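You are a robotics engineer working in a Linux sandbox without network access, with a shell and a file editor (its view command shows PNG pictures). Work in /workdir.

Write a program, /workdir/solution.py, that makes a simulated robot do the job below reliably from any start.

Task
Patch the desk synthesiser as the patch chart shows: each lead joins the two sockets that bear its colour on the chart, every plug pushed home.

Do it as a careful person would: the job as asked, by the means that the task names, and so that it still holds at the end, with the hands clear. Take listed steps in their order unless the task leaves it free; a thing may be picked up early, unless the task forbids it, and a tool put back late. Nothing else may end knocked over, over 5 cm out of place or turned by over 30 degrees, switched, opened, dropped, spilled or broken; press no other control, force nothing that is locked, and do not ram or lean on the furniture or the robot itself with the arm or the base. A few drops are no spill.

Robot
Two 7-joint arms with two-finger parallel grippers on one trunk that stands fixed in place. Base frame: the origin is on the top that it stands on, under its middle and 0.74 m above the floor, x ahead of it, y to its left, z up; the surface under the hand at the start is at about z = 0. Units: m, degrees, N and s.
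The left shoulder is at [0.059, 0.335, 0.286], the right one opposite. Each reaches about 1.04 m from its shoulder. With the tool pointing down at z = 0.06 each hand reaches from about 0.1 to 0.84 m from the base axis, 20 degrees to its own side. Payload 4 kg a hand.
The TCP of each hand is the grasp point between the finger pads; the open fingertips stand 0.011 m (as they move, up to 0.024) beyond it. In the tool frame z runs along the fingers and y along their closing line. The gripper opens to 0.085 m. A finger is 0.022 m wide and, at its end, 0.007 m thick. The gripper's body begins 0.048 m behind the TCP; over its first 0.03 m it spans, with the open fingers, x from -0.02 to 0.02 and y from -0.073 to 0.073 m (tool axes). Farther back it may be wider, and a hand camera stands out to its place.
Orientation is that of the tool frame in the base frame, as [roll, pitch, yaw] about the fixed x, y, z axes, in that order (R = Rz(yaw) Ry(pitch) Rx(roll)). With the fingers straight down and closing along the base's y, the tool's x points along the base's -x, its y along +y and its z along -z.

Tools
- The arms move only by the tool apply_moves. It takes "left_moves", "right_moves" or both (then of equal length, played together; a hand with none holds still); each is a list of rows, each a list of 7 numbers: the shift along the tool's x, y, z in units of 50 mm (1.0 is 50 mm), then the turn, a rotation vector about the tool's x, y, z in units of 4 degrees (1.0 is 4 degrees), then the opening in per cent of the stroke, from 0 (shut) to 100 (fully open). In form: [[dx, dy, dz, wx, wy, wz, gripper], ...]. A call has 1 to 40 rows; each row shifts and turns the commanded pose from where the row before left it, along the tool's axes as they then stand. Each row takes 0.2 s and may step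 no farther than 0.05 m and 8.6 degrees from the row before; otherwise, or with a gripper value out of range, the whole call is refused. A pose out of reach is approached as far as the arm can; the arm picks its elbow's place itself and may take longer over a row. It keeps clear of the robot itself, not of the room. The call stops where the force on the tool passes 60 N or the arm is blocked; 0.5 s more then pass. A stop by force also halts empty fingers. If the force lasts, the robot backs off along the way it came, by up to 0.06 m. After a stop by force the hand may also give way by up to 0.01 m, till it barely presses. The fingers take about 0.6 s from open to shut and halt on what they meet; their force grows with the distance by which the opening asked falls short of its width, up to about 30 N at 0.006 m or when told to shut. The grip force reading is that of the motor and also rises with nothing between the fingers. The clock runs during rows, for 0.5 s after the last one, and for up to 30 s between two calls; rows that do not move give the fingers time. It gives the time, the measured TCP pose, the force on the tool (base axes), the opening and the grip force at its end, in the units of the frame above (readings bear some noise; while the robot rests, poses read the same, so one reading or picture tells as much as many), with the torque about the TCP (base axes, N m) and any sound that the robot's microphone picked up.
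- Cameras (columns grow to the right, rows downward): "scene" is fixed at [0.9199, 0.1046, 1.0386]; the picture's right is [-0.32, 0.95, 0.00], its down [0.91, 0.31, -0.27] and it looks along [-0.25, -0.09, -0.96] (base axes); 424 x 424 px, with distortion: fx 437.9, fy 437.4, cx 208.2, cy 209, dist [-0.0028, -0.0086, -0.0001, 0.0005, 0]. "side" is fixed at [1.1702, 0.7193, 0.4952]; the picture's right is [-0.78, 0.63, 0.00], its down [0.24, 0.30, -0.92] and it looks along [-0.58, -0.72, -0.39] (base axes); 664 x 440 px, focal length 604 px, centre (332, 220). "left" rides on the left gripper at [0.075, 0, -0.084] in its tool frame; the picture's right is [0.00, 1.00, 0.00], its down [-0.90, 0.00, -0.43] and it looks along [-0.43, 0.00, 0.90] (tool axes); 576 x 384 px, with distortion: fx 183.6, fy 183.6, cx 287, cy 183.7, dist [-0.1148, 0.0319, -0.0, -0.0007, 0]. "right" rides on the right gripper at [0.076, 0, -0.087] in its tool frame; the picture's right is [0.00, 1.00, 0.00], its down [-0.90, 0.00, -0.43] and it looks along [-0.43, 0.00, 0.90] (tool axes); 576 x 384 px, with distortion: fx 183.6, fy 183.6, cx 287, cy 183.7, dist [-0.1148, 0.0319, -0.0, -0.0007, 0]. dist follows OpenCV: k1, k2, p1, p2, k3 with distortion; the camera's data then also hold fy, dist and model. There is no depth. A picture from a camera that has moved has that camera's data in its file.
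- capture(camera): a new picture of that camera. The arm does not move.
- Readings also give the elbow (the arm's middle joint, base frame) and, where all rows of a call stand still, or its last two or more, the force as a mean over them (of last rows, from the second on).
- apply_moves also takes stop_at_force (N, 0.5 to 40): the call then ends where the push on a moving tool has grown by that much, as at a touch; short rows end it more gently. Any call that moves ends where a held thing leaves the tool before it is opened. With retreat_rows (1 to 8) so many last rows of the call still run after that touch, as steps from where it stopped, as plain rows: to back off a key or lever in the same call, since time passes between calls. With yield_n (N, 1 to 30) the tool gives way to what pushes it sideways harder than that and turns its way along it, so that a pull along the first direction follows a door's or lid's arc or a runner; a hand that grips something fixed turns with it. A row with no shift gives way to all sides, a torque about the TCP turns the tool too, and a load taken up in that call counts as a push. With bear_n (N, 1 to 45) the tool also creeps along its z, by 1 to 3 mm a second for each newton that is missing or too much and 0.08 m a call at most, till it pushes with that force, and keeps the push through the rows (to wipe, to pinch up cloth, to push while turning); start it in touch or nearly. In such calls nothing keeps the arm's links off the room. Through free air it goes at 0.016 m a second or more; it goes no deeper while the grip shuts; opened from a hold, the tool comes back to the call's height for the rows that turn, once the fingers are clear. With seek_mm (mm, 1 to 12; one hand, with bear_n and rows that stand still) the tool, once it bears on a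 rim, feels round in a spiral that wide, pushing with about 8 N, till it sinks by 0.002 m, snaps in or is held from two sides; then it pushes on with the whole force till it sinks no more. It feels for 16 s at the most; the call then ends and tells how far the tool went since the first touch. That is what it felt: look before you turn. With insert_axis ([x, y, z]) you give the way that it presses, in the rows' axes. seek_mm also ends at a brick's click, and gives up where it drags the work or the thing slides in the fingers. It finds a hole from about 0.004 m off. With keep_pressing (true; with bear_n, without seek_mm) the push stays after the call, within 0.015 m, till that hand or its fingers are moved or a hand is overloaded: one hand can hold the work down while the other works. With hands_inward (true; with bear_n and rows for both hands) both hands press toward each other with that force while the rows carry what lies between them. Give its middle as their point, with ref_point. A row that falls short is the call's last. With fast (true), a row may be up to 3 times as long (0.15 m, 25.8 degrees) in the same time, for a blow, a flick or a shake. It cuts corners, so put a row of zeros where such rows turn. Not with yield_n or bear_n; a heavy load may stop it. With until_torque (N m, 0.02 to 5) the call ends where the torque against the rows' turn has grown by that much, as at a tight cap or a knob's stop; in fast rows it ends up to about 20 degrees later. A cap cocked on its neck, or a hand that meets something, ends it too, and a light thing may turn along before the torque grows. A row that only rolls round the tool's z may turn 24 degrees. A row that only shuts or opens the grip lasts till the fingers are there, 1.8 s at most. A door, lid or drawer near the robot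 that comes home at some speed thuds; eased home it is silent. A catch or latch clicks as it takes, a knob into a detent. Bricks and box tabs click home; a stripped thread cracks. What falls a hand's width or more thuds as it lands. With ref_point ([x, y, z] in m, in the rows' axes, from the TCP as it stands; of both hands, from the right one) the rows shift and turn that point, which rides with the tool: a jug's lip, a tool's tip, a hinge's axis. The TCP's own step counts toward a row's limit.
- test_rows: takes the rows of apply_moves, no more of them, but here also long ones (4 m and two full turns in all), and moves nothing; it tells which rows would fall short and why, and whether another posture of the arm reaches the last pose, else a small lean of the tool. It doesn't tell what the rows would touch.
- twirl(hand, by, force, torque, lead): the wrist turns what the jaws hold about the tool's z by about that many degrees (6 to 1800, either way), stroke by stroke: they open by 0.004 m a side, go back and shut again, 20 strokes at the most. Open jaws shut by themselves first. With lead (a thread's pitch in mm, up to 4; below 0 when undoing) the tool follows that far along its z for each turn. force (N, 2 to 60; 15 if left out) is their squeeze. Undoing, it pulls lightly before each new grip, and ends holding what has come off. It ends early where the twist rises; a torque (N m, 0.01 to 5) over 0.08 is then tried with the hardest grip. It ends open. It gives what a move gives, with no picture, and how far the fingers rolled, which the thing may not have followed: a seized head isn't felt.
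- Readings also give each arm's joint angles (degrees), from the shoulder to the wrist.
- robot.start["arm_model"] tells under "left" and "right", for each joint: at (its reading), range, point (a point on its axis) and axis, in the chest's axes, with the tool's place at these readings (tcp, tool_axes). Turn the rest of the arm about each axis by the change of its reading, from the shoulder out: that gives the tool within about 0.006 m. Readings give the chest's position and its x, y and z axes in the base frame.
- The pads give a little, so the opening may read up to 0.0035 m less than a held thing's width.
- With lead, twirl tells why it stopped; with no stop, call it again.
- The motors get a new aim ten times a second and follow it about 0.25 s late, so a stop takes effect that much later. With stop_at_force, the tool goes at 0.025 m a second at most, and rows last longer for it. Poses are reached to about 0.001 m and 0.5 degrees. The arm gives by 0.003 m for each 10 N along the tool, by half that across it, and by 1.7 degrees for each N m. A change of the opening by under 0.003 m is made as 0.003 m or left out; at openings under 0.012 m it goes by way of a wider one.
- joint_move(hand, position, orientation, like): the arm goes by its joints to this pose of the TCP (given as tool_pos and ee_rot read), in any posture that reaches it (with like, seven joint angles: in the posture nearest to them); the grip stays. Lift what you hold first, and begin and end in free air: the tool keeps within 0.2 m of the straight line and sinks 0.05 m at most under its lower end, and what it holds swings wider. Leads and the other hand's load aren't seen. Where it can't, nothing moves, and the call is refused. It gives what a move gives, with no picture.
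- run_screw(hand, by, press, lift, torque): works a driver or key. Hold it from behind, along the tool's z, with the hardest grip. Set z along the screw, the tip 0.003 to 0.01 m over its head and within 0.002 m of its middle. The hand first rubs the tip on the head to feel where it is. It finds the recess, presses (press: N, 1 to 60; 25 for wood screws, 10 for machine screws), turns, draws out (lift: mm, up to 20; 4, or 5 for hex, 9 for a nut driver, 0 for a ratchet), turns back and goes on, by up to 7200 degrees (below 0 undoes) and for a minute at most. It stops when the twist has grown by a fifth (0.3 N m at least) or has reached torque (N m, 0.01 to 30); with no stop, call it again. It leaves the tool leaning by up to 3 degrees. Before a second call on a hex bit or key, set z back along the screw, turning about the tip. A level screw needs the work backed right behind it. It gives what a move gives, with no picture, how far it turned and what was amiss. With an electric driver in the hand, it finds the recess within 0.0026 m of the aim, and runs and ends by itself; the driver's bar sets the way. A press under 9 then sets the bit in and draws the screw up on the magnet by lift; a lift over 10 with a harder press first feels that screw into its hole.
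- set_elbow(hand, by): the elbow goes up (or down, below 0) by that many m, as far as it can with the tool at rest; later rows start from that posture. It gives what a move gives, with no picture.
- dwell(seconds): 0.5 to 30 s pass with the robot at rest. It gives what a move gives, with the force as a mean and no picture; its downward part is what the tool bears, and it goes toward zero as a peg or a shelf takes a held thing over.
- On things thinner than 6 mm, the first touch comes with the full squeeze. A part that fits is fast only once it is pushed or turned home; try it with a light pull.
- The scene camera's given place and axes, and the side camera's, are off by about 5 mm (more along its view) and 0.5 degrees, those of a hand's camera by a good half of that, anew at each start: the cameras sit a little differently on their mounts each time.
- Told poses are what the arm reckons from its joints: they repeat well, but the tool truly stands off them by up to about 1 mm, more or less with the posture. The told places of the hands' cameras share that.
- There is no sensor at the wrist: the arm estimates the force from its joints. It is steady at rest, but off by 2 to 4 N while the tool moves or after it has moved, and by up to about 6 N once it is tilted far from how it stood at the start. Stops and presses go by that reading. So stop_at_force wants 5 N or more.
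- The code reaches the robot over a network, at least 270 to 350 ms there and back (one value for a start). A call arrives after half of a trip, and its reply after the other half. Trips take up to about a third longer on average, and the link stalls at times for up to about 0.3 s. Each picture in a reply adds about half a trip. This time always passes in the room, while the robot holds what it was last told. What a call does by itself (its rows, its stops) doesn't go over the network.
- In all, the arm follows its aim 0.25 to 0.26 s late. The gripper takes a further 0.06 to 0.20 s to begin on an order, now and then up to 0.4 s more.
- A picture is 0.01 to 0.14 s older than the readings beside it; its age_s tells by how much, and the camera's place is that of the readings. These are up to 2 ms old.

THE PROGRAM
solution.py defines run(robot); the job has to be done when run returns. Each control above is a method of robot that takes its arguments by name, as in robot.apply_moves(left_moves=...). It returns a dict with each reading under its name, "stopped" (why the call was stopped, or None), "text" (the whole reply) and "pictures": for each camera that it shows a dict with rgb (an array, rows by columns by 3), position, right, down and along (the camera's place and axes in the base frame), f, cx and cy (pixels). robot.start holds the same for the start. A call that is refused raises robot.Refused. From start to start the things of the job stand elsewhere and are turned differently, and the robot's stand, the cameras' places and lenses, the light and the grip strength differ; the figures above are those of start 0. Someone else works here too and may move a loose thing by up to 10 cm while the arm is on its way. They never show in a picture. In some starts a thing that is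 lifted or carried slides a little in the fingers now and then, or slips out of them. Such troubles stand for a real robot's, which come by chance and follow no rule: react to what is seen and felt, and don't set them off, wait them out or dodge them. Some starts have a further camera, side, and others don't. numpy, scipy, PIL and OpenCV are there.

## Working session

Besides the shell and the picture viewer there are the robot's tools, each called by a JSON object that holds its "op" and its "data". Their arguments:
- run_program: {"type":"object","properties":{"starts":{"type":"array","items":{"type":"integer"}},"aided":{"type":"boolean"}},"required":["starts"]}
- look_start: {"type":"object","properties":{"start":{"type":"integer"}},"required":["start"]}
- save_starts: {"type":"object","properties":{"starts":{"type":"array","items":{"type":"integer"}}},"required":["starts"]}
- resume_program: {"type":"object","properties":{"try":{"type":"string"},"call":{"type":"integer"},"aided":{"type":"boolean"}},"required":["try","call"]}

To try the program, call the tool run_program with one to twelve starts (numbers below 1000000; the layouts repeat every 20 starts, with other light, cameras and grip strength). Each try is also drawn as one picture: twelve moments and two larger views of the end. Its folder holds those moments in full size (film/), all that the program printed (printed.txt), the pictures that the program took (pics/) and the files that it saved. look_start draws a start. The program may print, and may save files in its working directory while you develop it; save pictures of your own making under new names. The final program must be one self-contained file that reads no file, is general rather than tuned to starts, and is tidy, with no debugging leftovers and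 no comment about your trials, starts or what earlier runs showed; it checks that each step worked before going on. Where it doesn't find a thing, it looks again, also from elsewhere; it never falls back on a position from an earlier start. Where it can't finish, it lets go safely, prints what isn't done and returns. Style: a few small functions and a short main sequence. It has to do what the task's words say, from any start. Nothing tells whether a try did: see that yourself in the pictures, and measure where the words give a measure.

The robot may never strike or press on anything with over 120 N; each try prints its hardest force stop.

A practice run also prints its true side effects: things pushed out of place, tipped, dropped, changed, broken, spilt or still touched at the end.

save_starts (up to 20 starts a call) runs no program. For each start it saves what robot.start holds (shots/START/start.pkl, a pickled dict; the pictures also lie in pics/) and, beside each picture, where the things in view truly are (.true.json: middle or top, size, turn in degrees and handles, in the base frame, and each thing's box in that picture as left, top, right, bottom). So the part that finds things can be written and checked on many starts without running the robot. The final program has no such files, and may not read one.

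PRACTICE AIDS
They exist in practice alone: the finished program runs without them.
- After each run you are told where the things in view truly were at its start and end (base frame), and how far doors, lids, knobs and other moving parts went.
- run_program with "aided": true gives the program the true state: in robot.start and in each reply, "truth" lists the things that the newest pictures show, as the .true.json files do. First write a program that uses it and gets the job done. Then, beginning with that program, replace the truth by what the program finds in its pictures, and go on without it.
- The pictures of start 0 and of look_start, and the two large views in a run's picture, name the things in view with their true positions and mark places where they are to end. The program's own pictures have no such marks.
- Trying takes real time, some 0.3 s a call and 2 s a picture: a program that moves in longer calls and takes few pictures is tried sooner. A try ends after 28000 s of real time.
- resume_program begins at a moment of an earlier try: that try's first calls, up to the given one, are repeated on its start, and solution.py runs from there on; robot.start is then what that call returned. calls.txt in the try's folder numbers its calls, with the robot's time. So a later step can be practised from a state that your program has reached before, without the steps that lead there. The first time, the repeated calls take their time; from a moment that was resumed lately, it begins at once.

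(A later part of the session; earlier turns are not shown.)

{"op": "run_program", "data": {"starts": [408,410,411,413,414,416]}}

```text
start 408: the program ran to its end; ended at 1583 s after 800 calls; force stops 0; side effects: none; picture: runs/051_start408/film.png
truly, at the start (base frame, m): red patch lead middle [0.462, -0.229, 0.002]; red plug middle [0.463, -0.139, 0.005], turned -158.0 degrees; red plug middle [0.425, -0.146, 0.005], turned -167.0 degrees; yellow patch lead middle [0.7, 0.386, 0.002]; yellow plug middle [0.676, 0.298, 0.005], turned 159.0 degrees; yellow plug middle [0.637, 0.319, 0.005], turned 155.0 degrees; blue patch lead middle [0.536, -0.272, 0.005]; blue plug middle [0.557, -0.189, 0.006], turned -166.0 degrees; blue plug middle [0.529, -0.185, 0.005], turned -171.0 degrees; green patch lead middle [0.47, 0.356, 0.002]; green plug middle [0.493, 0.268, 0.005], turned -177.0 degrees; green plug middle [0.449, 0.268, 0.005], turned -83.0 degrees; orange patch lead middle [0.687, -0.25, 0.002]; orange plug middle [0.704, -0.161, 0.005], turned -173.0 degrees; orange plug middle [0.66, -0.163, 0.005], turned -175.0 degrees; purple patch lead middle [0.608, 0.376, 0.002]
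truly, at the end (base frame, m): red patch lead middle [0.625, -0.006, 0.143]; red plug middle [0.604, -0.045, 0.063], turned 39.0 degrees; red plug middle [0.604, 0.01, 0.063], turned 128.0 degrees; yellow patch lead middle [0.574, 0.006, 0.118]; yellow plug middle [0.563, -0.045, 0.063], turned -48.0 degrees; yellow plug middle [0.522, 0.065, 0.063], turned 27.0 degrees; blue patch lead middle [0.549, 0.072, 0.143]; blue plug middle [0.522, 0.12, 0.063], turned 16.0 degrees; blue plug middle [0.563, 0.01, 0.063], turned -134.0 degrees; green patch lead middle [0.581, 0.14, 0.113]; green plug middle [0.563, 0.065, 0.063], turned -45.0 degrees; green plug middle [0.522, 0.175, 0.063], turned -169.0 degrees; orange patch lead middle [0.627, 0.106, 0.111]; orange plug middle [0.563, 0.12, 0.063], turned -95.0 degrees; orange plug middle [0.604, 0.065, 0.063], turned 22.0 degrees; purple patch lead middle [0.625, 0.169, 0.111]
patch: the pin does not find its socket
All leads are patched.

start 410: the program ran to its end; ended at 2346 s after 1152 calls; force stops 0; side effects: none; picture: runs/051_start410/film.png
truly, at the start (base frame, m): red patch lead middle [0.456, -0.239, 0.002]; red plug middle [0.424, -0.154, 0.005], turned -137.0 degrees; red plug middle [0.387, -0.179, 0.005], turned -144.0 degrees; yellow patch lead middle [0.662, 0.385, 0.002]; yellow plug middle [0.66, 0.294, 0.005], turned 173.0 degrees; yellow plug middle [0.617, 0.305, 0.005], turned 168.0 degrees; blue patch lead middle [0.569, -0.231, 0.002]; blue plug middle [0.59, -0.142, 0.005], turned -5.0 degrees; blue plug middle [0.546, -0.143, 0.005], turned -176.0 degrees; green patch lead middle [0.479, 0.363, 0.002]; green plug middle [0.495, 0.273, 0.005], turned 179.0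 degrees; green plug middle [0.451, 0.276, 0.005], turned -87.0 degrees; orange patch lead middle [0.685, -0.221, 0.002]; orange plug middle [0.714, -0.134, 0.005], turned 179.0 degrees; orange plug middle [0.67, -0.131, 0.005], turned 177.0 degrees; purple patch lead middle [0.555, 0.396, 0.002]
truly, at the end (base frame, m): red patch lead middle [0.654, -0.018, 0.117]; red plug middle [0.607, 0.012, 0.063], turned -139.0 degrees; red plug middle [0.61, -0.043, 0.063], turned 27.0 degrees; yellow patch lead middle [0.584, 0.028, 0.113]; yellow plug middle [0.57, -0.045, 0.063], turned -43.0 degrees; yellow plug middle [0.521, 0.062, 0.063], turned 175.0 degrees; blue patch lead middle [0.573, 0.076, 0.122]; blue plug middle [0.566, 0.009, 0.063], turned -40.0 degrees; blue plug middle [0.518, 0.116, 0.063], turned -143.0 degrees; green patch lead middle [0.554, 0.126, 0.141]; green plug middle [0.514, 0.171, 0.063], turned -156.0 degrees; green plug middle [0.562, 0.064, 0.063], turned 26.0 degrees; orange patch lead middle [0.596, 0.068, 0.085]; orange plug middle [0.558, 0.119, 0.063], turned -136.0 degrees; orange plug middle [0.603, 0.067, 0.063], turned 55.0 degrees; purple patch lead middle [0.589, 0.152, 0.148]
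patch: the plug slipped in the right hand
patch: no way for the hands is clear
patch: no way for the hands is clear
patch: the plug sits badly in the right hand
patch: the plug sits badly in the right hand
patch: the plug sits badly in the right hand
patch: no way for the hands is clear
patch: no way for the hands is clear
patch: the plug has slid in the right hand
patch: the plug slipped in the right hand
patch: no way for the hands is clear
All leads are patched.

start 411: the program ran to its end; ended at 1637 s after 829 calls; force stops 0; side effects: none; picture: runs/051_start411/film.png
truly, at the start (base frame, m): red patch lead middle [0.436, -0.308, 0.002]; red plug middle [0.438, -0.216, 0.005], turned -159.0 degrees; red plug middle [0.395, -0.226, 0.005], turned -166.0 degrees; yellow patch lead middle [0.562, 0.345, 0.002]; yellow plug middle [0.603, 0.263, 0.005], turned -160.0 degrees; yellow plug middle [0.56, 0.253, 0.005], turned -164.0 degrees; blue patch lead middle [0.517, -0.302, 0.002]; blue plug middle [0.518, -0.21, 0.005], turned 12.0 degrees; blue plug middle [0.476, -0.222, 0.005], turned -153.0 degrees; green patch lead middle [0.369, 0.335, 0.002]; green plug middle [0.387, 0.246, 0.005], turned -180.0 degrees; green plug middle [0.343, 0.248, 0.005], turned -86.0 degrees; orange patch lead middle [0.58, -0.324, 0.002]; orange plug middle [0.595, -0.235, 0.005], turned -1.0 degrees; orange plug middle [0.551, -0.237, 0.005], turned -172.0 degrees; purple patch lead middle [0.493, 0.313, 0.002]
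truly, at the end (base frame, m): red patch lead middle [0.627, -0.071, 0.117]; red plug middle [0.581, -0.04, 0.063], turned -115.0 degrees; yellow patch lead middle [0.516, -0.049, 0.145]; yellow plug middle [0.498, 0.013, 0.063], turned 129.0 degrees; yellow plug middle [0.541, -0.096, 0.063], turned 44.0 degrees; blue patch lead middle [0.524, 0.02, 0.143]; blue plug middle [0.54, -0.041, 0.063], turned 16.0 degrees; blue plug middle [0.497, 0.068, 0.063], turned -151.0 degrees; green patch lead middle [0.524, 0.068, 0.145]; green plug middle [0.496, 0.123, 0.063], turned -170.0 degrees; green plug middle [0.539, 0.014, 0.063], turned 17.0 degrees; orange patch lead middle [0.567, 0.055, 0.146]; orange plug middle [0.58, 0.015, 0.063], turned 31.0 degrees; orange plug middle [0.538, 0.069, 0.063], turned -177.0 degrees; purple patch lead middle [0.56, 0.095, 0.149]; purple plug middle [0.537, 0.124, 0.063], turned -174.0 degrees
patch: the plug sits badly in the left hand
patch: the plug slipped in the right hand
patch: the plug sits badly in the left hand
All leads are patched.

start 413: the program ran to its end; ended at 1388 s after 696 calls; force stops 0; side effects: none; picture: runs/051_start413/film.png
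truly, at the start (base frame, m): red patch lead middle [0.491, -0.26, 0.002]; red plug middle [0.487, -0.17, 0.005], turned -155.0 degrees; red plug middle [0.444, -0.182, 0.005], turned -162.0 degrees; yellow patch lead middle [0.61, 0.356, 0.002]; yellow plug middle [0.652, 0.275, 0.005], turned -158.0 degrees; yellow plug middle [0.609, 0.264, 0.005], turned -163.0 degrees; blue patch lead middle [0.58, -0.251, 0.002]; blue plug middle [0.58, -0.16, 0.005], turned 9.0 degrees; blue plug middle [0.537, -0.171, 0.005], turned -162.0 degrees; green patch lead middle [0.417, 0.339, 0.002]; green plug middle [0.465, 0.261, 0.005], turned -159.0 degrees; green plug middle [0.423, 0.248, 0.005], turned -66.0 degrees; orange patch lead middle [0.666, -0.254, 0.002]; orange plug middle [0.675, -0.163, 0.005], turned -168.0 degrees; orange plug middle [0.632, -0.17, 0.005], turned -170.0 degrees; purple patch lead middle [0.541, 0.4, 0.002]
truly, at the end (base frame, m): red patch lead middle [0.642, -0.003, 0.146]; red plug middle [0.63, -0.04, 0.063], turned 40.0 degrees; red plug middle [0.628, 0.015, 0.063], turned 136.0 degrees; yellow patch lead middle [0.6, 0.023, 0.128]; yellow plug middle [0.589, -0.042, 0.063], turned -43.0 degrees; yellow plug middle [0.543, 0.066, 0.063], turned 170.0 degrees; blue patch lead middle [0.577, 0.082, 0.14]; blue plug middle [0.587, 0.013, 0.063], turned 38.0 degrees; blue plug middle [0.541, 0.121, 0.063], turned -160.0 degrees; green patch lead middle [0.57, 0.122, 0.144]; green plug middle [0.539, 0.176, 0.063], turned -171.0 degrees; green plug middle [0.585, 0.068, 0.063], turned 42.0 degrees; orange patch lead middle [0.645, 0.113, 0.118]; orange plug middle [0.582, 0.123, 0.063], turned -93.0 degrees; orange plug middle [0.625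, 0.07, 0.063], turned 32.0 degrees; purple patch lead middle [0.64, 0.177, 0.107]
All leads are patched.

start 414: the program ran to its end; ended at 1442 s after 728 calls; force stops 0; side effects: none; picture: runs/051_start414/film.png
truly, at the start (base frame, m): red patch lead middle [0.415, -0.313, 0.002]; red plug middle [0.443, -0.226, 0.005], turned -176.0 degrees; red plug middle [0.399, -0.223, 0.005], turned 177.0 degrees; yellow patch lead middle [0.649, 0.303, 0.002]; yellow plug middle [0.645, 0.212, 0.005], turned 172.0 degrees; yellow plug middle [0.603, 0.224, 0.005], turned 167.0 degrees; blue patch lead middle [0.486, -0.307, 0.002]; blue plug middle [0.529, -0.227, 0.005], turned -19.0 degrees; blue plug middle [0.486, -0.216, 0.005], turned 170.0 degrees; green patch lead middle [0.412, 0.322, 0.002]; green plug middle [0.436, 0.235, 0.005], turned -176.0 degrees; green plug middle [0.392, 0.233, 0.005], turned -82.0 degrees; orange patch lead middle [0.66, -0.297, 0.002]; orange plug middle [0.658, -0.206, 0.005], turned -161.0 degrees; orange plug middle [0.615, -0.218, 0.005], turned -163.0 degrees; purple patch lead middle [0.542, 0.323, 0.002]
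truly, at the end (base frame, m): red patch lead middle [0.572, -0.061, 0.147]; red plug middle [0.564, -0.097, 0.063], turned 45.0 degrees; red plug middle [0.563, -0.042, 0.063], turned 128.0 degrees; yellow patch lead middle [0.539, -0.026, 0.125]; yellow plug middle [0.523, -0.098, 0.063], turned -94.0 degrees; yellow plug middle [0.481, 0.012, 0.063], turned 172.0 degrees; blue patch lead middle [0.543, 0.019, 0.117]; blue plug middle [0.481, 0.067, 0.063], turned -90.0 degrees; blue plug middle [0.522, -0.043, 0.063], turned 7.0 degrees; green patch lead middle [0.54, 0.086, 0.116]; green plug middle [0.522, 0.013, 0.063], turned -62.0 degrees; green plug middle [0.48, 0.122, 0.063], turned -168.0 degrees; orange patch lead middle [0.585, 0.051, 0.117]; orange plug middle [0.522, 0.067, 0.063], turned -94.0 degrees; orange plug middle [0.563, 0.013, 0.063], turned 19.0 degrees; purple patch lead middle [0.543, 0.094, 0.148]
All leads are patched.

start 416: the program ran to its end; ended at 1544 s after 774 calls; force stops 0; side effects: none; picture: runs/051_start416/film.png
truly, at the start (base frame, m): red patch lead middle [0.406, -0.203, 0.002]; red plug middle [0.459, -0.129, 0.005], turned 166.0 degrees; red plug middle [0.418, -0.113, 0.005], turned 159.0 degrees; yellow patch lead middle [0.655, 0.433, 0.002]; yellow plug middle [0.688, 0.348, 0.005], turned -165.0 degrees; yellow plug middle [0.644, 0.342, 0.005], turned -169.0 degrees; blue patch lead middle [0.63, -0.078, 0.002]; blue plug middle [0.7, -0.021, 0.005], turned -5.0 degrees; blue plug middle [0.657, -0.017, 0.005], turned 175.0 degrees; green patch lead middle [0.472, 0.422, 0.002]; green plug middle [0.459, 0.332, 0.005], turned 160.0 degrees; green plug middle [0.418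, 0.349, 0.005], turned -106.0 degrees; orange patch lead middle [0.661, -0.196, 0.002]; orange plug middle [0.649, -0.105, 0.005], turned 82.0 degrees; orange plug middle [0.608, -0.122, 0.005], turned 138.0 degrees; purple patch lead middle [0.577, 0.417, 0.002]
truly, at the end (base frame, m): red patch lead middle [0.611, 0.024, 0.138]; red plug middle [0.58, 0.001, 0.063], turned -150.0 degrees; red plug middle [0.584, 0.056, 0.063], turned 168.0 degrees; yellow patch lead middle [0.561, 0.076, 0.121]; yellow plug middle [0.539, 0.004, 0.063], turned -57.0 degrees; yellow plug middle [0.507, 0.117, 0.063], turned -168.0 degrees; blue patch lead middle [0.562, 0.131, 0.117]; blue plug middle [0.543, 0.059, 0.063], turned 28.0 degrees; blue plug middle [0.511, 0.172, 0.063], turned 122.0 degrees; green patch lead middle [0.525, 0.161, 0.127]; green plug middle [0.515, 0.227, 0.063], turned -159.0 degrees; green plug middle [0.548, 0.114, 0.063], turned 24.0 degrees; orange patch lead middle [0.612, 0.156, 0.119]; orange plug middle [0.552, 0.169, 0.063], turned -73.0 degrees; orange plug middle [0.588, 0.111, 0.063], turned 27.0 degrees; purple patch lead middle [0.608, 0.225, 0.119]
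All leads are patched.
```

```bash
cd /workdir && for r in runs/050_start* runs/051_start*; do echo $r $(ls $r/film | tail -1) $(ls $r/pics | grep png | tail -4); done; python3 -c "
from PIL import Image
im=Image.open('runs/051_start410/film/'+sorted(__import__('os').listdir('runs/051_start410/film'))[-1]); print(im.size)"; cat dev/m2.py; cat src/j_job.py
```

```text
runs/050_start400 11_1440s.png 749_right.png 752_right.png 779_left.png 789_right.png
runs/050_start402 11_1586s.png 815_right.png 819_right.png 845_left.png 852_right.png
runs/050_start406 11_1656s.png 846_right.png 875_left.png 883_right.png 892_left.png
runs/050_start407 11_1464s.png 738_left.png 766_right.png 769_right.png 801_left.png
runs/050_start409 11_1371s.png 709_left.png 736_right.png 739_right.png 766_left.png
runs/050_start415 11_1861s.png 930_left.png 962_right.png 965_right.png 995_left.png
runs/051_start408 11_1583s.png 816_right.png 842_left.png 852_right.png 860_left.png
runs/051_start410 11_2346s.png 980_right.png 982_right.png 995_right.png 997_right.png
runs/051_start411 11_1637s.png 851_right.png 855_right.png 883_left.png 890_right.png
runs/051_start413 11_1388s.png 697_left.png 724_right.png 727_right.png 753_left.png
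runs/051_start414 11_1442s.png 743_right.png 746_right.png 775_left.png 783_right.png
runs/051_start416 11_1544s.png 809_left.png 817_right.png 824_left.png 831_right.png
(640, 400)
def run(robot):
    rig = Rig(robot)
    desk = persist(rig, 3, survey)
    if desk is None:
        print("Not done: no lead is patched.")
        return
    for _ in range(2):
        for colour in unfinished(desk):
            see_to(rig, desk, colour)
        persist(rig, 2, review, desk)
        if not unfinished(desk):
            break
    persist(rig, 3, withdraw, desk)
    rig.look(rig.cameras[-1])  # DEV
    print(f"Not done: {', '.join(unfinished(desk))}." if unfinished(desk) else "All leads are patched.")


# ---------------------------------------------------------------- the job

def working_order(patches):
    """Front sockets first, so that the hands don't lean over plugs that are already in."""
    def in_the_way(first, later):
        return sum((PLACES[a][0] < PLACES[b][0]) * max(2 - abs(PLACES[a][1] - PLACES[b][1]), 0)
                   for a in patches[first] for b in patches[later])
    return min(itertools.permutations(sorted(patches, key=lambda colour: -sum(patches[colour]))),
               key=lambda order: sum(in_the_way(*pair) for pair in itertools.combinations(order, 2)))


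def sockets_of(desk, colour):
    """The socket that each hand serves."""
    return dict(zip(("right", "left"), sorted(desk.patches[colour], key=lambda k: PLACES[k][::-1])))


def back_off(rig):
    """Open the empty hands and lift both clear of whatever they bear on."""
    for hand in SIDE:
        position, axes = rig.pose(hand)
        if not rig.held[hand] and (position[2] < 0.2 or not rig.opening[hand]):
            let_go(rig, hand)
        elif position[2] < 0.16:
            rig.move({hand: (position + 0.02 * UP, axes)}, 0.03)
            lift_clear(rig, hand, 0.19)


def ease_arms(rig, desk):
    """Unwind an arm that has got into an odd posture, unless it alone holds the lead."""
    for hand in SIDE:
        if not rig.at_ease(hand) and (rig.held[OTHER[hand]] or not rig.held[hand]):
            let_go(rig, hand)
            park(rig, desk, hand)


def patch(rig, desk, colour):
    """Take a lead from whatever state it is in to having both plugs home."""
    sockets = sockets_of(desk, colour)
    ease_arms(rig, desk)
    for hand, index in sockets.items():
        if index in desk.doubtful and not rig.held[hand]:
            pull_out(rig, desk, hand, index)
        desk.doubtful.discard(index)
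    for hand, index in sockets.items():
        if index in desk.seated and sockets[OTHER[hand]] not in desk.seated and not well_held(rig, OTHER[hand]):
            pull_out(rig, desk, hand, index)
    waiting = [hand for hand, index in sockets.items() if index not in desk.seated]
    if len(waiting) == 2:
        take_both(rig, desk, colour)
        side_by_side(rig, desk, to_base(desk.synth, np.mean(SOCKETS[desk.patches[colour]], axis=0) - [0.02, 0, 0]))
    for hand in waiting:
        inspect(rig, desk, hand, colour, sockets[hand])
    for hand in reversed(waiting):
        plug_in(rig, desk, hand, colour, sockets[hand])
    rig.look(rig.cameras[-1])  # DEV


def lay_down(rig, desk, hand):
    """Lay a dangling lead on the table beside the synthesiser, drawing it out so that it misses the hand."""
    carry(rig, desk, hand, rest_pose(hand))
    routes = []
    for y, x, swing in itertools.product((-0.28, 0.25), (0, 0.04), (0, 30, -30, 60, -60)):
        spot = to_base(desk.synth, [x, y, 0.04])
        position, axes = dangle(rig, hand, spot, leaning(azimuth(desk, hand, swing), 0))
        poses = (position, axes), (np.r_[2 * position[:2] - spot[:2], 0.055], axes)
        routes.append([{hand: within_stretch(rig.shoulder[hand], pose)} for pose in poses])
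    high, low = routes[easiest(rig, desk, routes)]
    carry(rig, desk, hand, high[hand])
    rig.move(low, 0.1)
    let_go(rig, hand)


def set_aside(rig, desk, colour):
    """Put away a lead that can't be patched, unless one of its plugs is in."""
    back_off(rig)
    ease_arms(rig, desk)
    for hand in sorted(SIDE, key=SIDE.get):
        if rig.held[hand] and not desk.seated.intersection(desk.patches[colour]):
            if rig.held[OTHER[hand]]:
                let_dangle(rig, desk, hand)
            park(rig, desk, OTHER[hand])
            lay_down(rig, desk, hand)


def persist(rig, tries, step, *arguments):
    """Carry out a step, and after any trouble back off and take it up again. Gives its result, or None."""
    rig.unlucky = []
    for attempt in range(tries):
        try:
            if attempt:
                back_off(rig)
            return step(rig, *arguments)
        except (Trouble, ValueError, rig.robot.Refused) as trouble:
            print(f"{step.__name__}: {trouble}")
            rig.unlucky += rig.goals.items()
            note("TROUBLE", step.__name__, trouble, rig.last["clock"])  # DEV
    return None


def looks_home(view, desk, index):
    """Whether a plug's colour reaches down to its socket's nut."""
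    slide = barrel_end(view, desk.colour_in(index), (SOCKETS[index] + (SHOULDER + NUT) * UP, -UP))
    return slide is not None and abs(slide) < 0.002


def review(rig, desk):
    """Look at the plugs from the side, and push once more on any that isn't seen to be home."""
    unseen = set(desk.seated)
    for (x, y, swing), hand in itertools.product(((0.0, 0.15, 45), (-0.05, 0.06, 10), (0.06, 0.17, 60)), SIDE):
        if not unseen:
            return
        park(rig, desk, OTHER[hand])
        poses = [beside(desk, hand, desk.synth[:3], [x, y, z], swing + extra, lean)
                 for lean, z, extra in itertools.product((0.6, 0.4), (0.22, 0.25), (0, -15, 15, -30, -50))]
        visit(rig, desk, hand, poses, OVER_ARCHES)
        view = rig.look(hand)
        follow_synth(desk, [view])
        view = align(view, desk.stands[hand])
        note("review", hand, [round(1000 * (barrel_end(view, desk.colour_in(k), (SOCKETS[k] + SHOULDER * UP, -UP)) or 0.099), 1) for k in sorted(desk.seated)])  # DEV
        unseen = {index for index in unseen if not looks_home(view, desk, index)}
    for colour in desk.patches:
        for hand, index in sockets_of(desk, colour).items():
            if index in unseen:
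                note("TROUBLE press again", colour, hand)  # DEV
                press_again(rig, desk, hand, index)


def withdraw(rig, desk):
    """Set down whatever is still held, and take both hands clear."""
    for hand in SIDE:
        position, axes = rig.pose(hand)
        if rig.held[hand]:
            rig.feel_to(hand, (np.minimum(position, [np.inf, np.inf, desk.under(position) + 0.07]), axes))
            let_go(rig, hand)
    for hand in SIDE:
        park(rig, desk, hand)


def unfinished(desk):
    return [colour for colour in working_order(desk.patches) if not desk.seated.issuperset(desk.patches[colour])]


def see_to(rig, desk, colour):
    """Patch a lead. If it goes on giving trouble, lay it down and begin afresh; at worst leave it lying."""
    for _ in range(2):
        note('=====', colour, rig.last['clock'])  # DEV
        persist(rig, 7, patch, desk, colour)
        if colour not in unfinished(desk):
            return
        persist(rig, 3, set_aside, desk, colour)
        persist(rig, 3, withdraw, desk)
```

```bash
cd /workdir && mkdir -p view && python3 - <<'E'
import glob,os,re
from PIL import Image, ImageDraw
runs=sorted(glob.glob('runs/050_start*')+glob.glob('runs/051_start*'))
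tiles=[]
for r in runs:
    ps=sorted(glob.glob(r+'/pics/*.png'),key=lambda p:int(os.path.basename(p).split('_')[0]))
    print(r,len(ps),[os.path.basename(p) for p in ps[-3:]])
    f=sorted(glob.glob(r+'/film/*.png'))[-1]
    im=Image.open(f).convert('RGB')
    tiles.append((r,im))
W=640;H=400
out=Image.new('RGB',(W*3,H*4))
for i,(r,im) in enumerate(tiles):
    ImageDraw.Draw(im).text((4,4),r,fill=(255,255,0))
    out.paste(im,((i%3)*W,(i//3)*H))
out.save('view/ends.png')
E
tail -12 runs/051_start410/calls.txt | cut -c1-150
```

```text
runs/050_start400 104 ['752_right.png', '779_left.png', '789_right.png']
runs/050_start402 111 ['819_right.png', '845_left.png', '852_right.png']
runs/050_start406 113 ['875_left.png', '883_right.png', '892_left.png']
runs/050_start407 103 ['766_right.png', '769_right.png', '801_left.png']
runs/050_start409 102 ['736_right.png', '739_right.png', '766_left.png']
runs/050_start415 116 ['965_right.png', '995_left.png', '1008_right.png']
runs/051_start408 113 ['842_left.png', '852_right.png', '860_left.png']
runs/051_start410 162 ['1203_left.png', '1210_right.png', '1217_left.png']
runs/051_start411 118 ['855_right.png', '883_left.png', '890_right.png']
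runs/051_start413 100 ['724_right.png', '727_right.png', '753_left.png']
runs/051_start414 101 ['746_right.png', '775_left.png', '783_right.png']
runs/051_start416 106 ['817_right.png', '824_left.png', '831_right.png']
1141 2311.3 s apply_moves
1142 2311.6 s capture
1143 2317.3 s apply_moves
1144 2324.0 s apply_moves
1145 2324.3 s test_rows
1146 2330.0 s apply_moves
1147 2331.5 s set_elbow
1148 2333.1 s apply_moves
1149 2333.5 s capture
1150 2339.1 s apply_moves
1151 2344.8 s apply_moves
1152 2346.2 s set_elbow
```

View /workdir/view/ends.png

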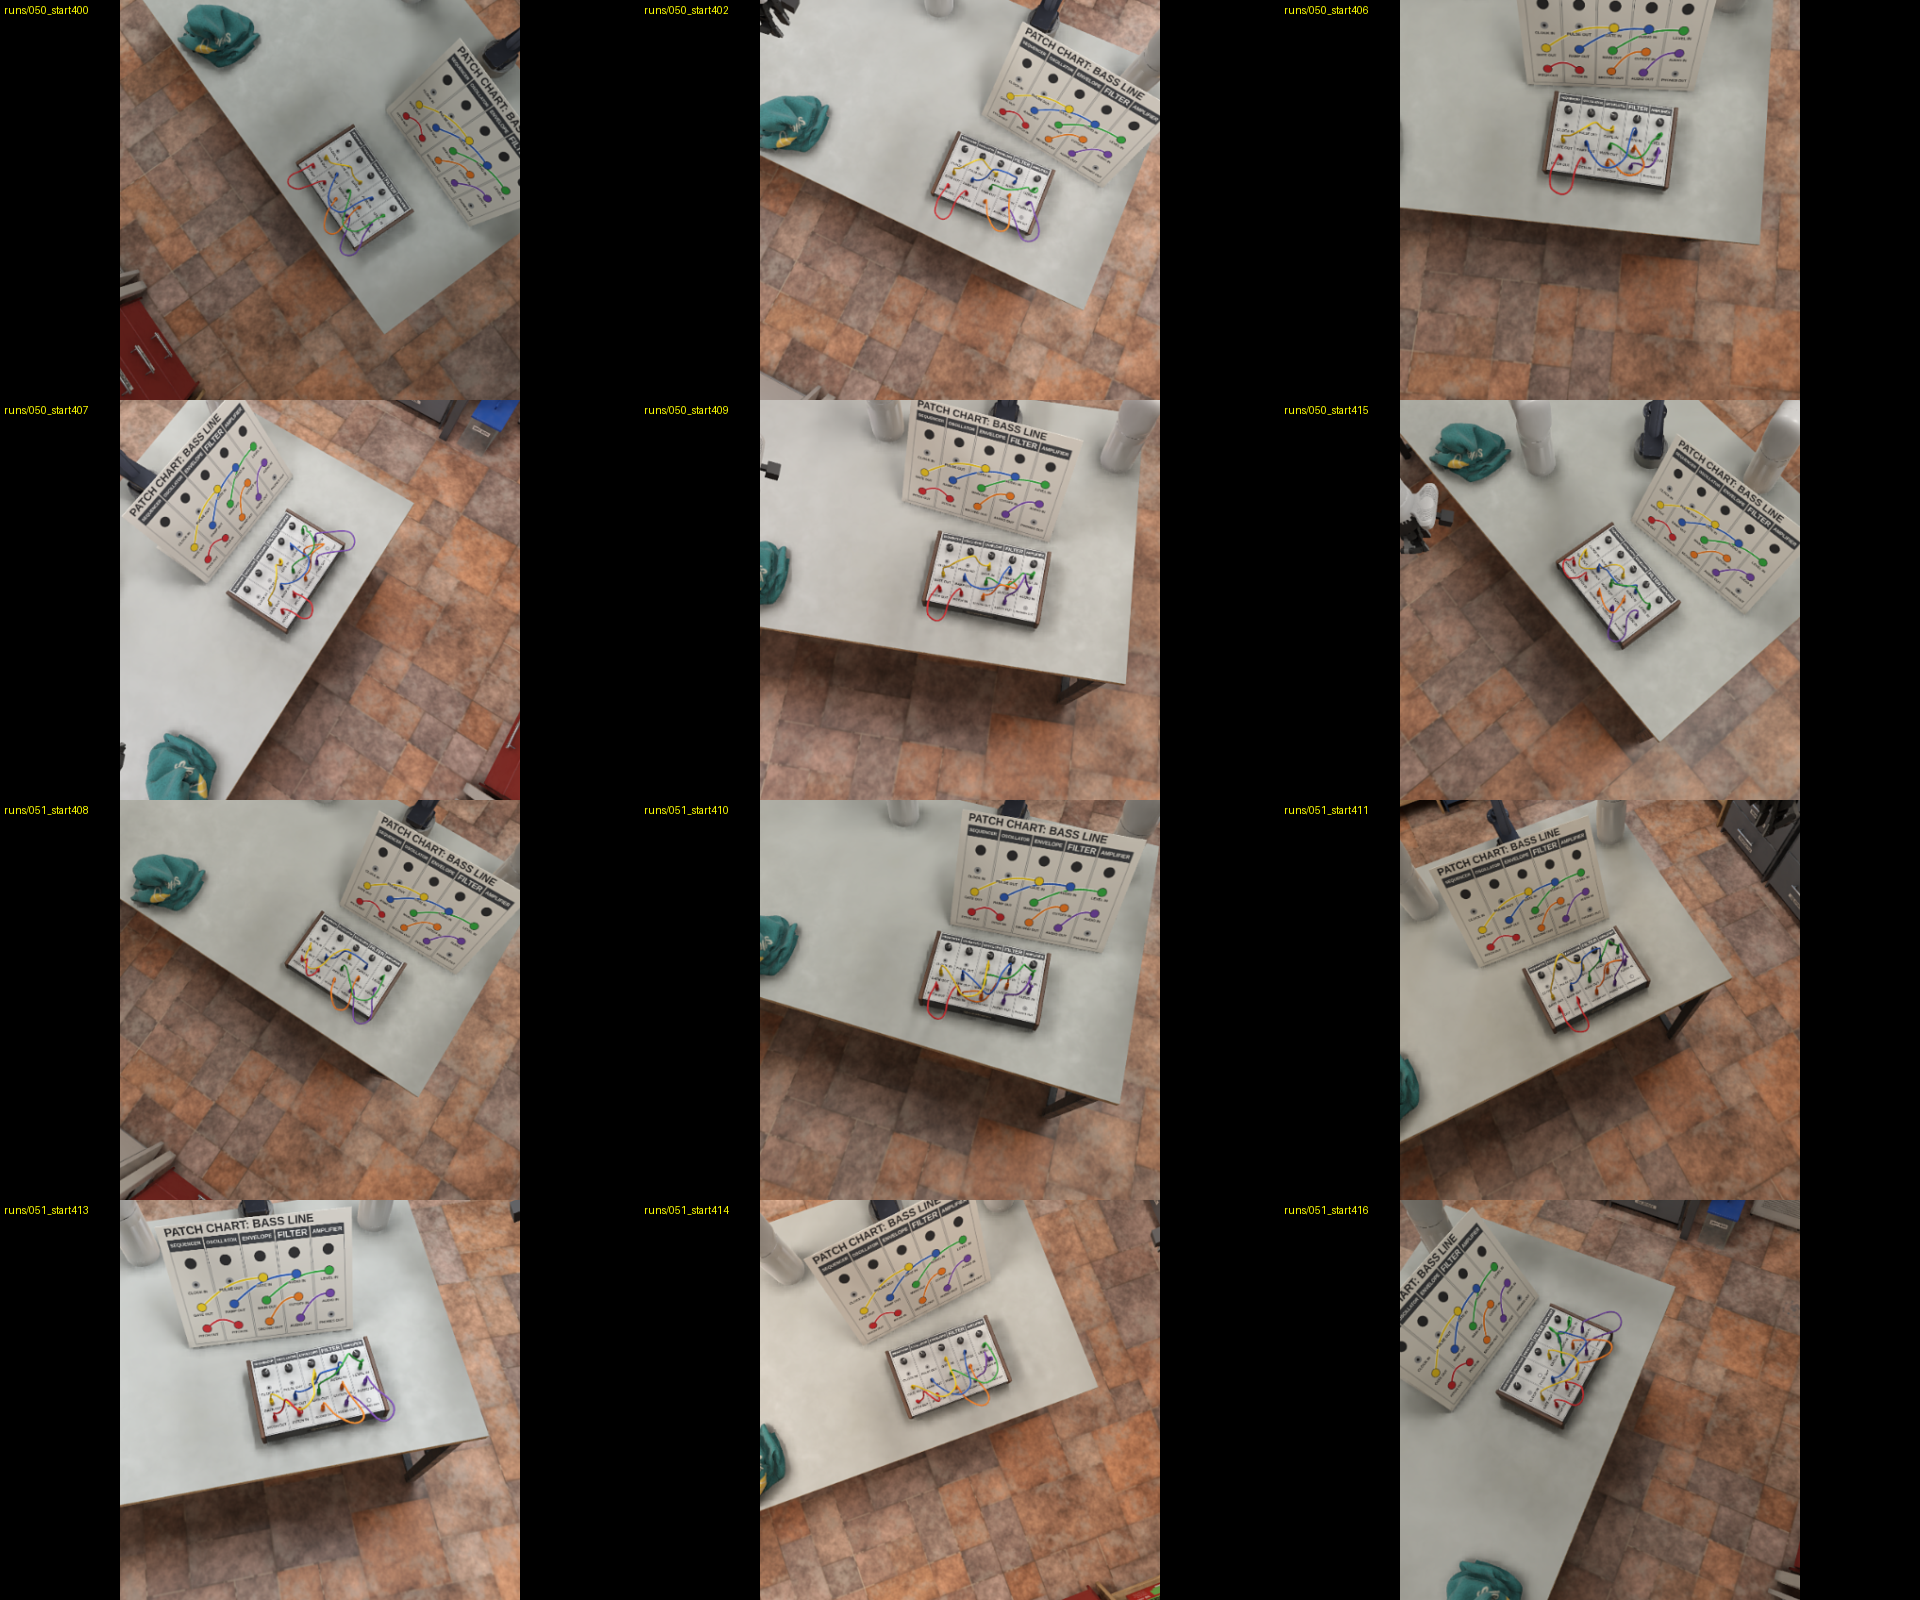

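```bash
cd /workdir && python3 - <<'E'
import glob,os,re
import numpy as np, cv2
from PIL import Image, ImageDraw
runs=sorted(glob.glob('runs/050_start*')+glob.glob('runs/051_start*'))
tiles=[]
for r in runs:
    ps=sorted(glob.glob(r+'/pics/*.png'),key=lambda p:int(os.path.basename(p).split('_')[0]))
    p=[q for q in ps[-3:] if 'left' in q][-1]
    im=Image.open(p).convert('RGB')
    tiles.append((p,im))
W=576;H=384
out=Image.new('RGB',(W*3,H*4))
for i,(r,im) in enumerate(tiles):
    ImageDraw.Draw(im).text((4,4),r,fill=(255,255,0))
    out.paste(im,((i%3)*W,(i//3)*H))
out.save('view/ends2.png')
E
```

```text
(no output)
```

View /workdir/view/ends2.png

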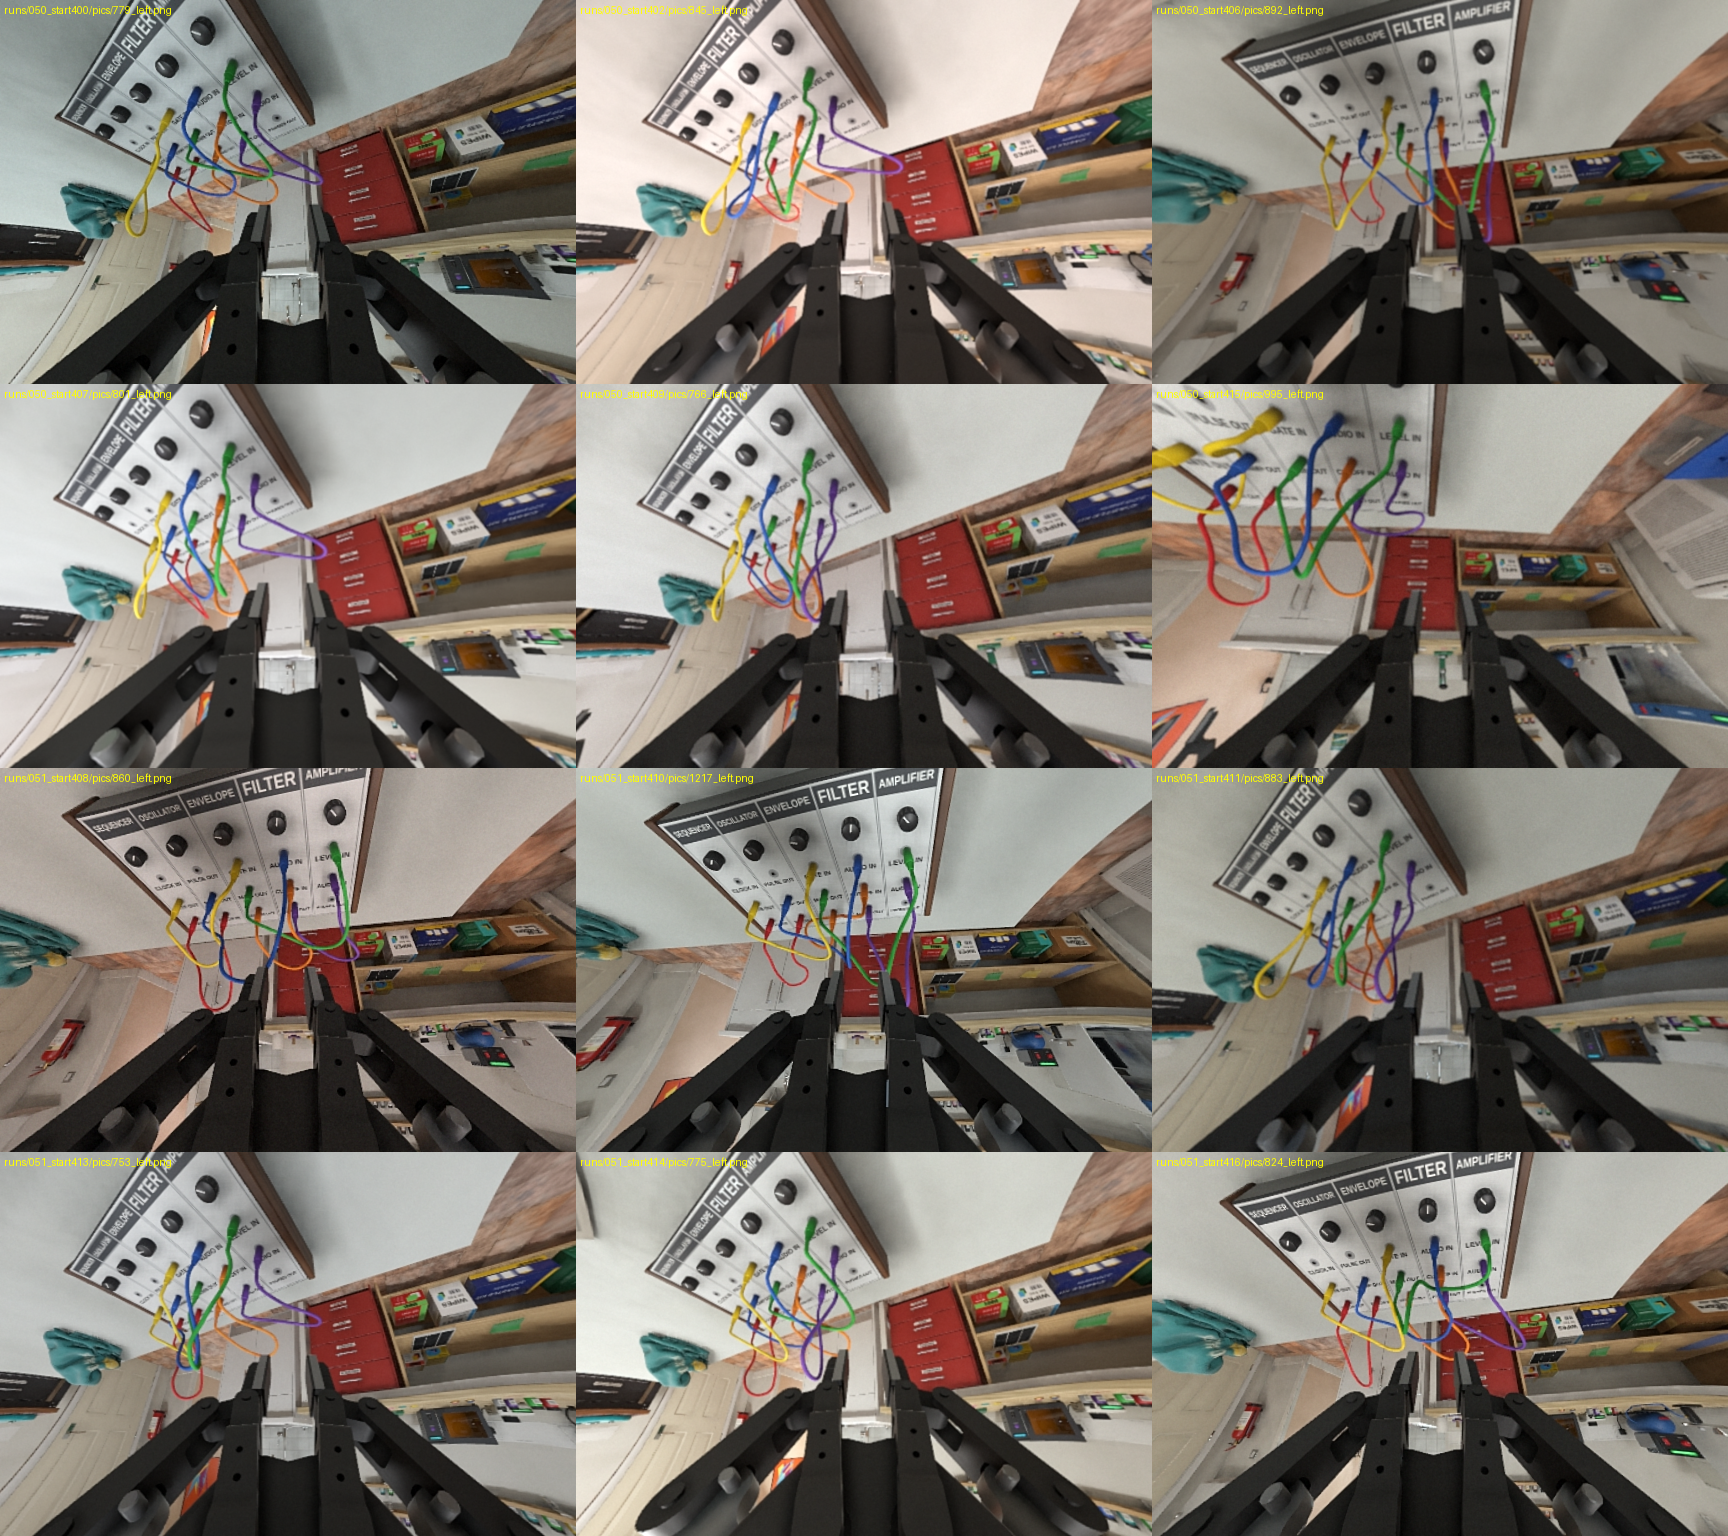

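```bash
cd /workdir && python3 - <<'E'
import glob,os,re
import numpy as np, cv2
from PIL import Image, ImageDraw
runs=sorted(glob.glob('runs/050_start*')+glob.glob('runs/051_start*'))
cent={'400':(250,115),'402':(250,120),'406':(310,130),'407':(250,115),'409':(252,115),'415':(228,100),'408':(315,125),'410':(312,125),'411':(252,115),'413':(250,115),'414':(250,115),'416':(312,125)}
out=Image.new('RGB',(480*4,480*3))
for i,r in enumerate(runs):
    ps=sorted(glob.glob(r+'/pics/*.png'),key=lambda p:int(os.path.basename(p).split('_')[0]))
    p=[q for q in ps[-3:] if 'left' in q][-1]
    im=Image.open(p).convert('RGB')
    x,y=cent[r[-3:]]
    c=im.crop((x-40,y-40,x+40,y+40)).resize((480,480),Image.BICUBIC)
    ImageDraw.Draw(c).text((4,4),r,fill=(255,0,0))
    out.paste(c,((i%4)*480,(i//4)*480))
out.save('view/ends3.png')
E
```

```text
(no output)
```

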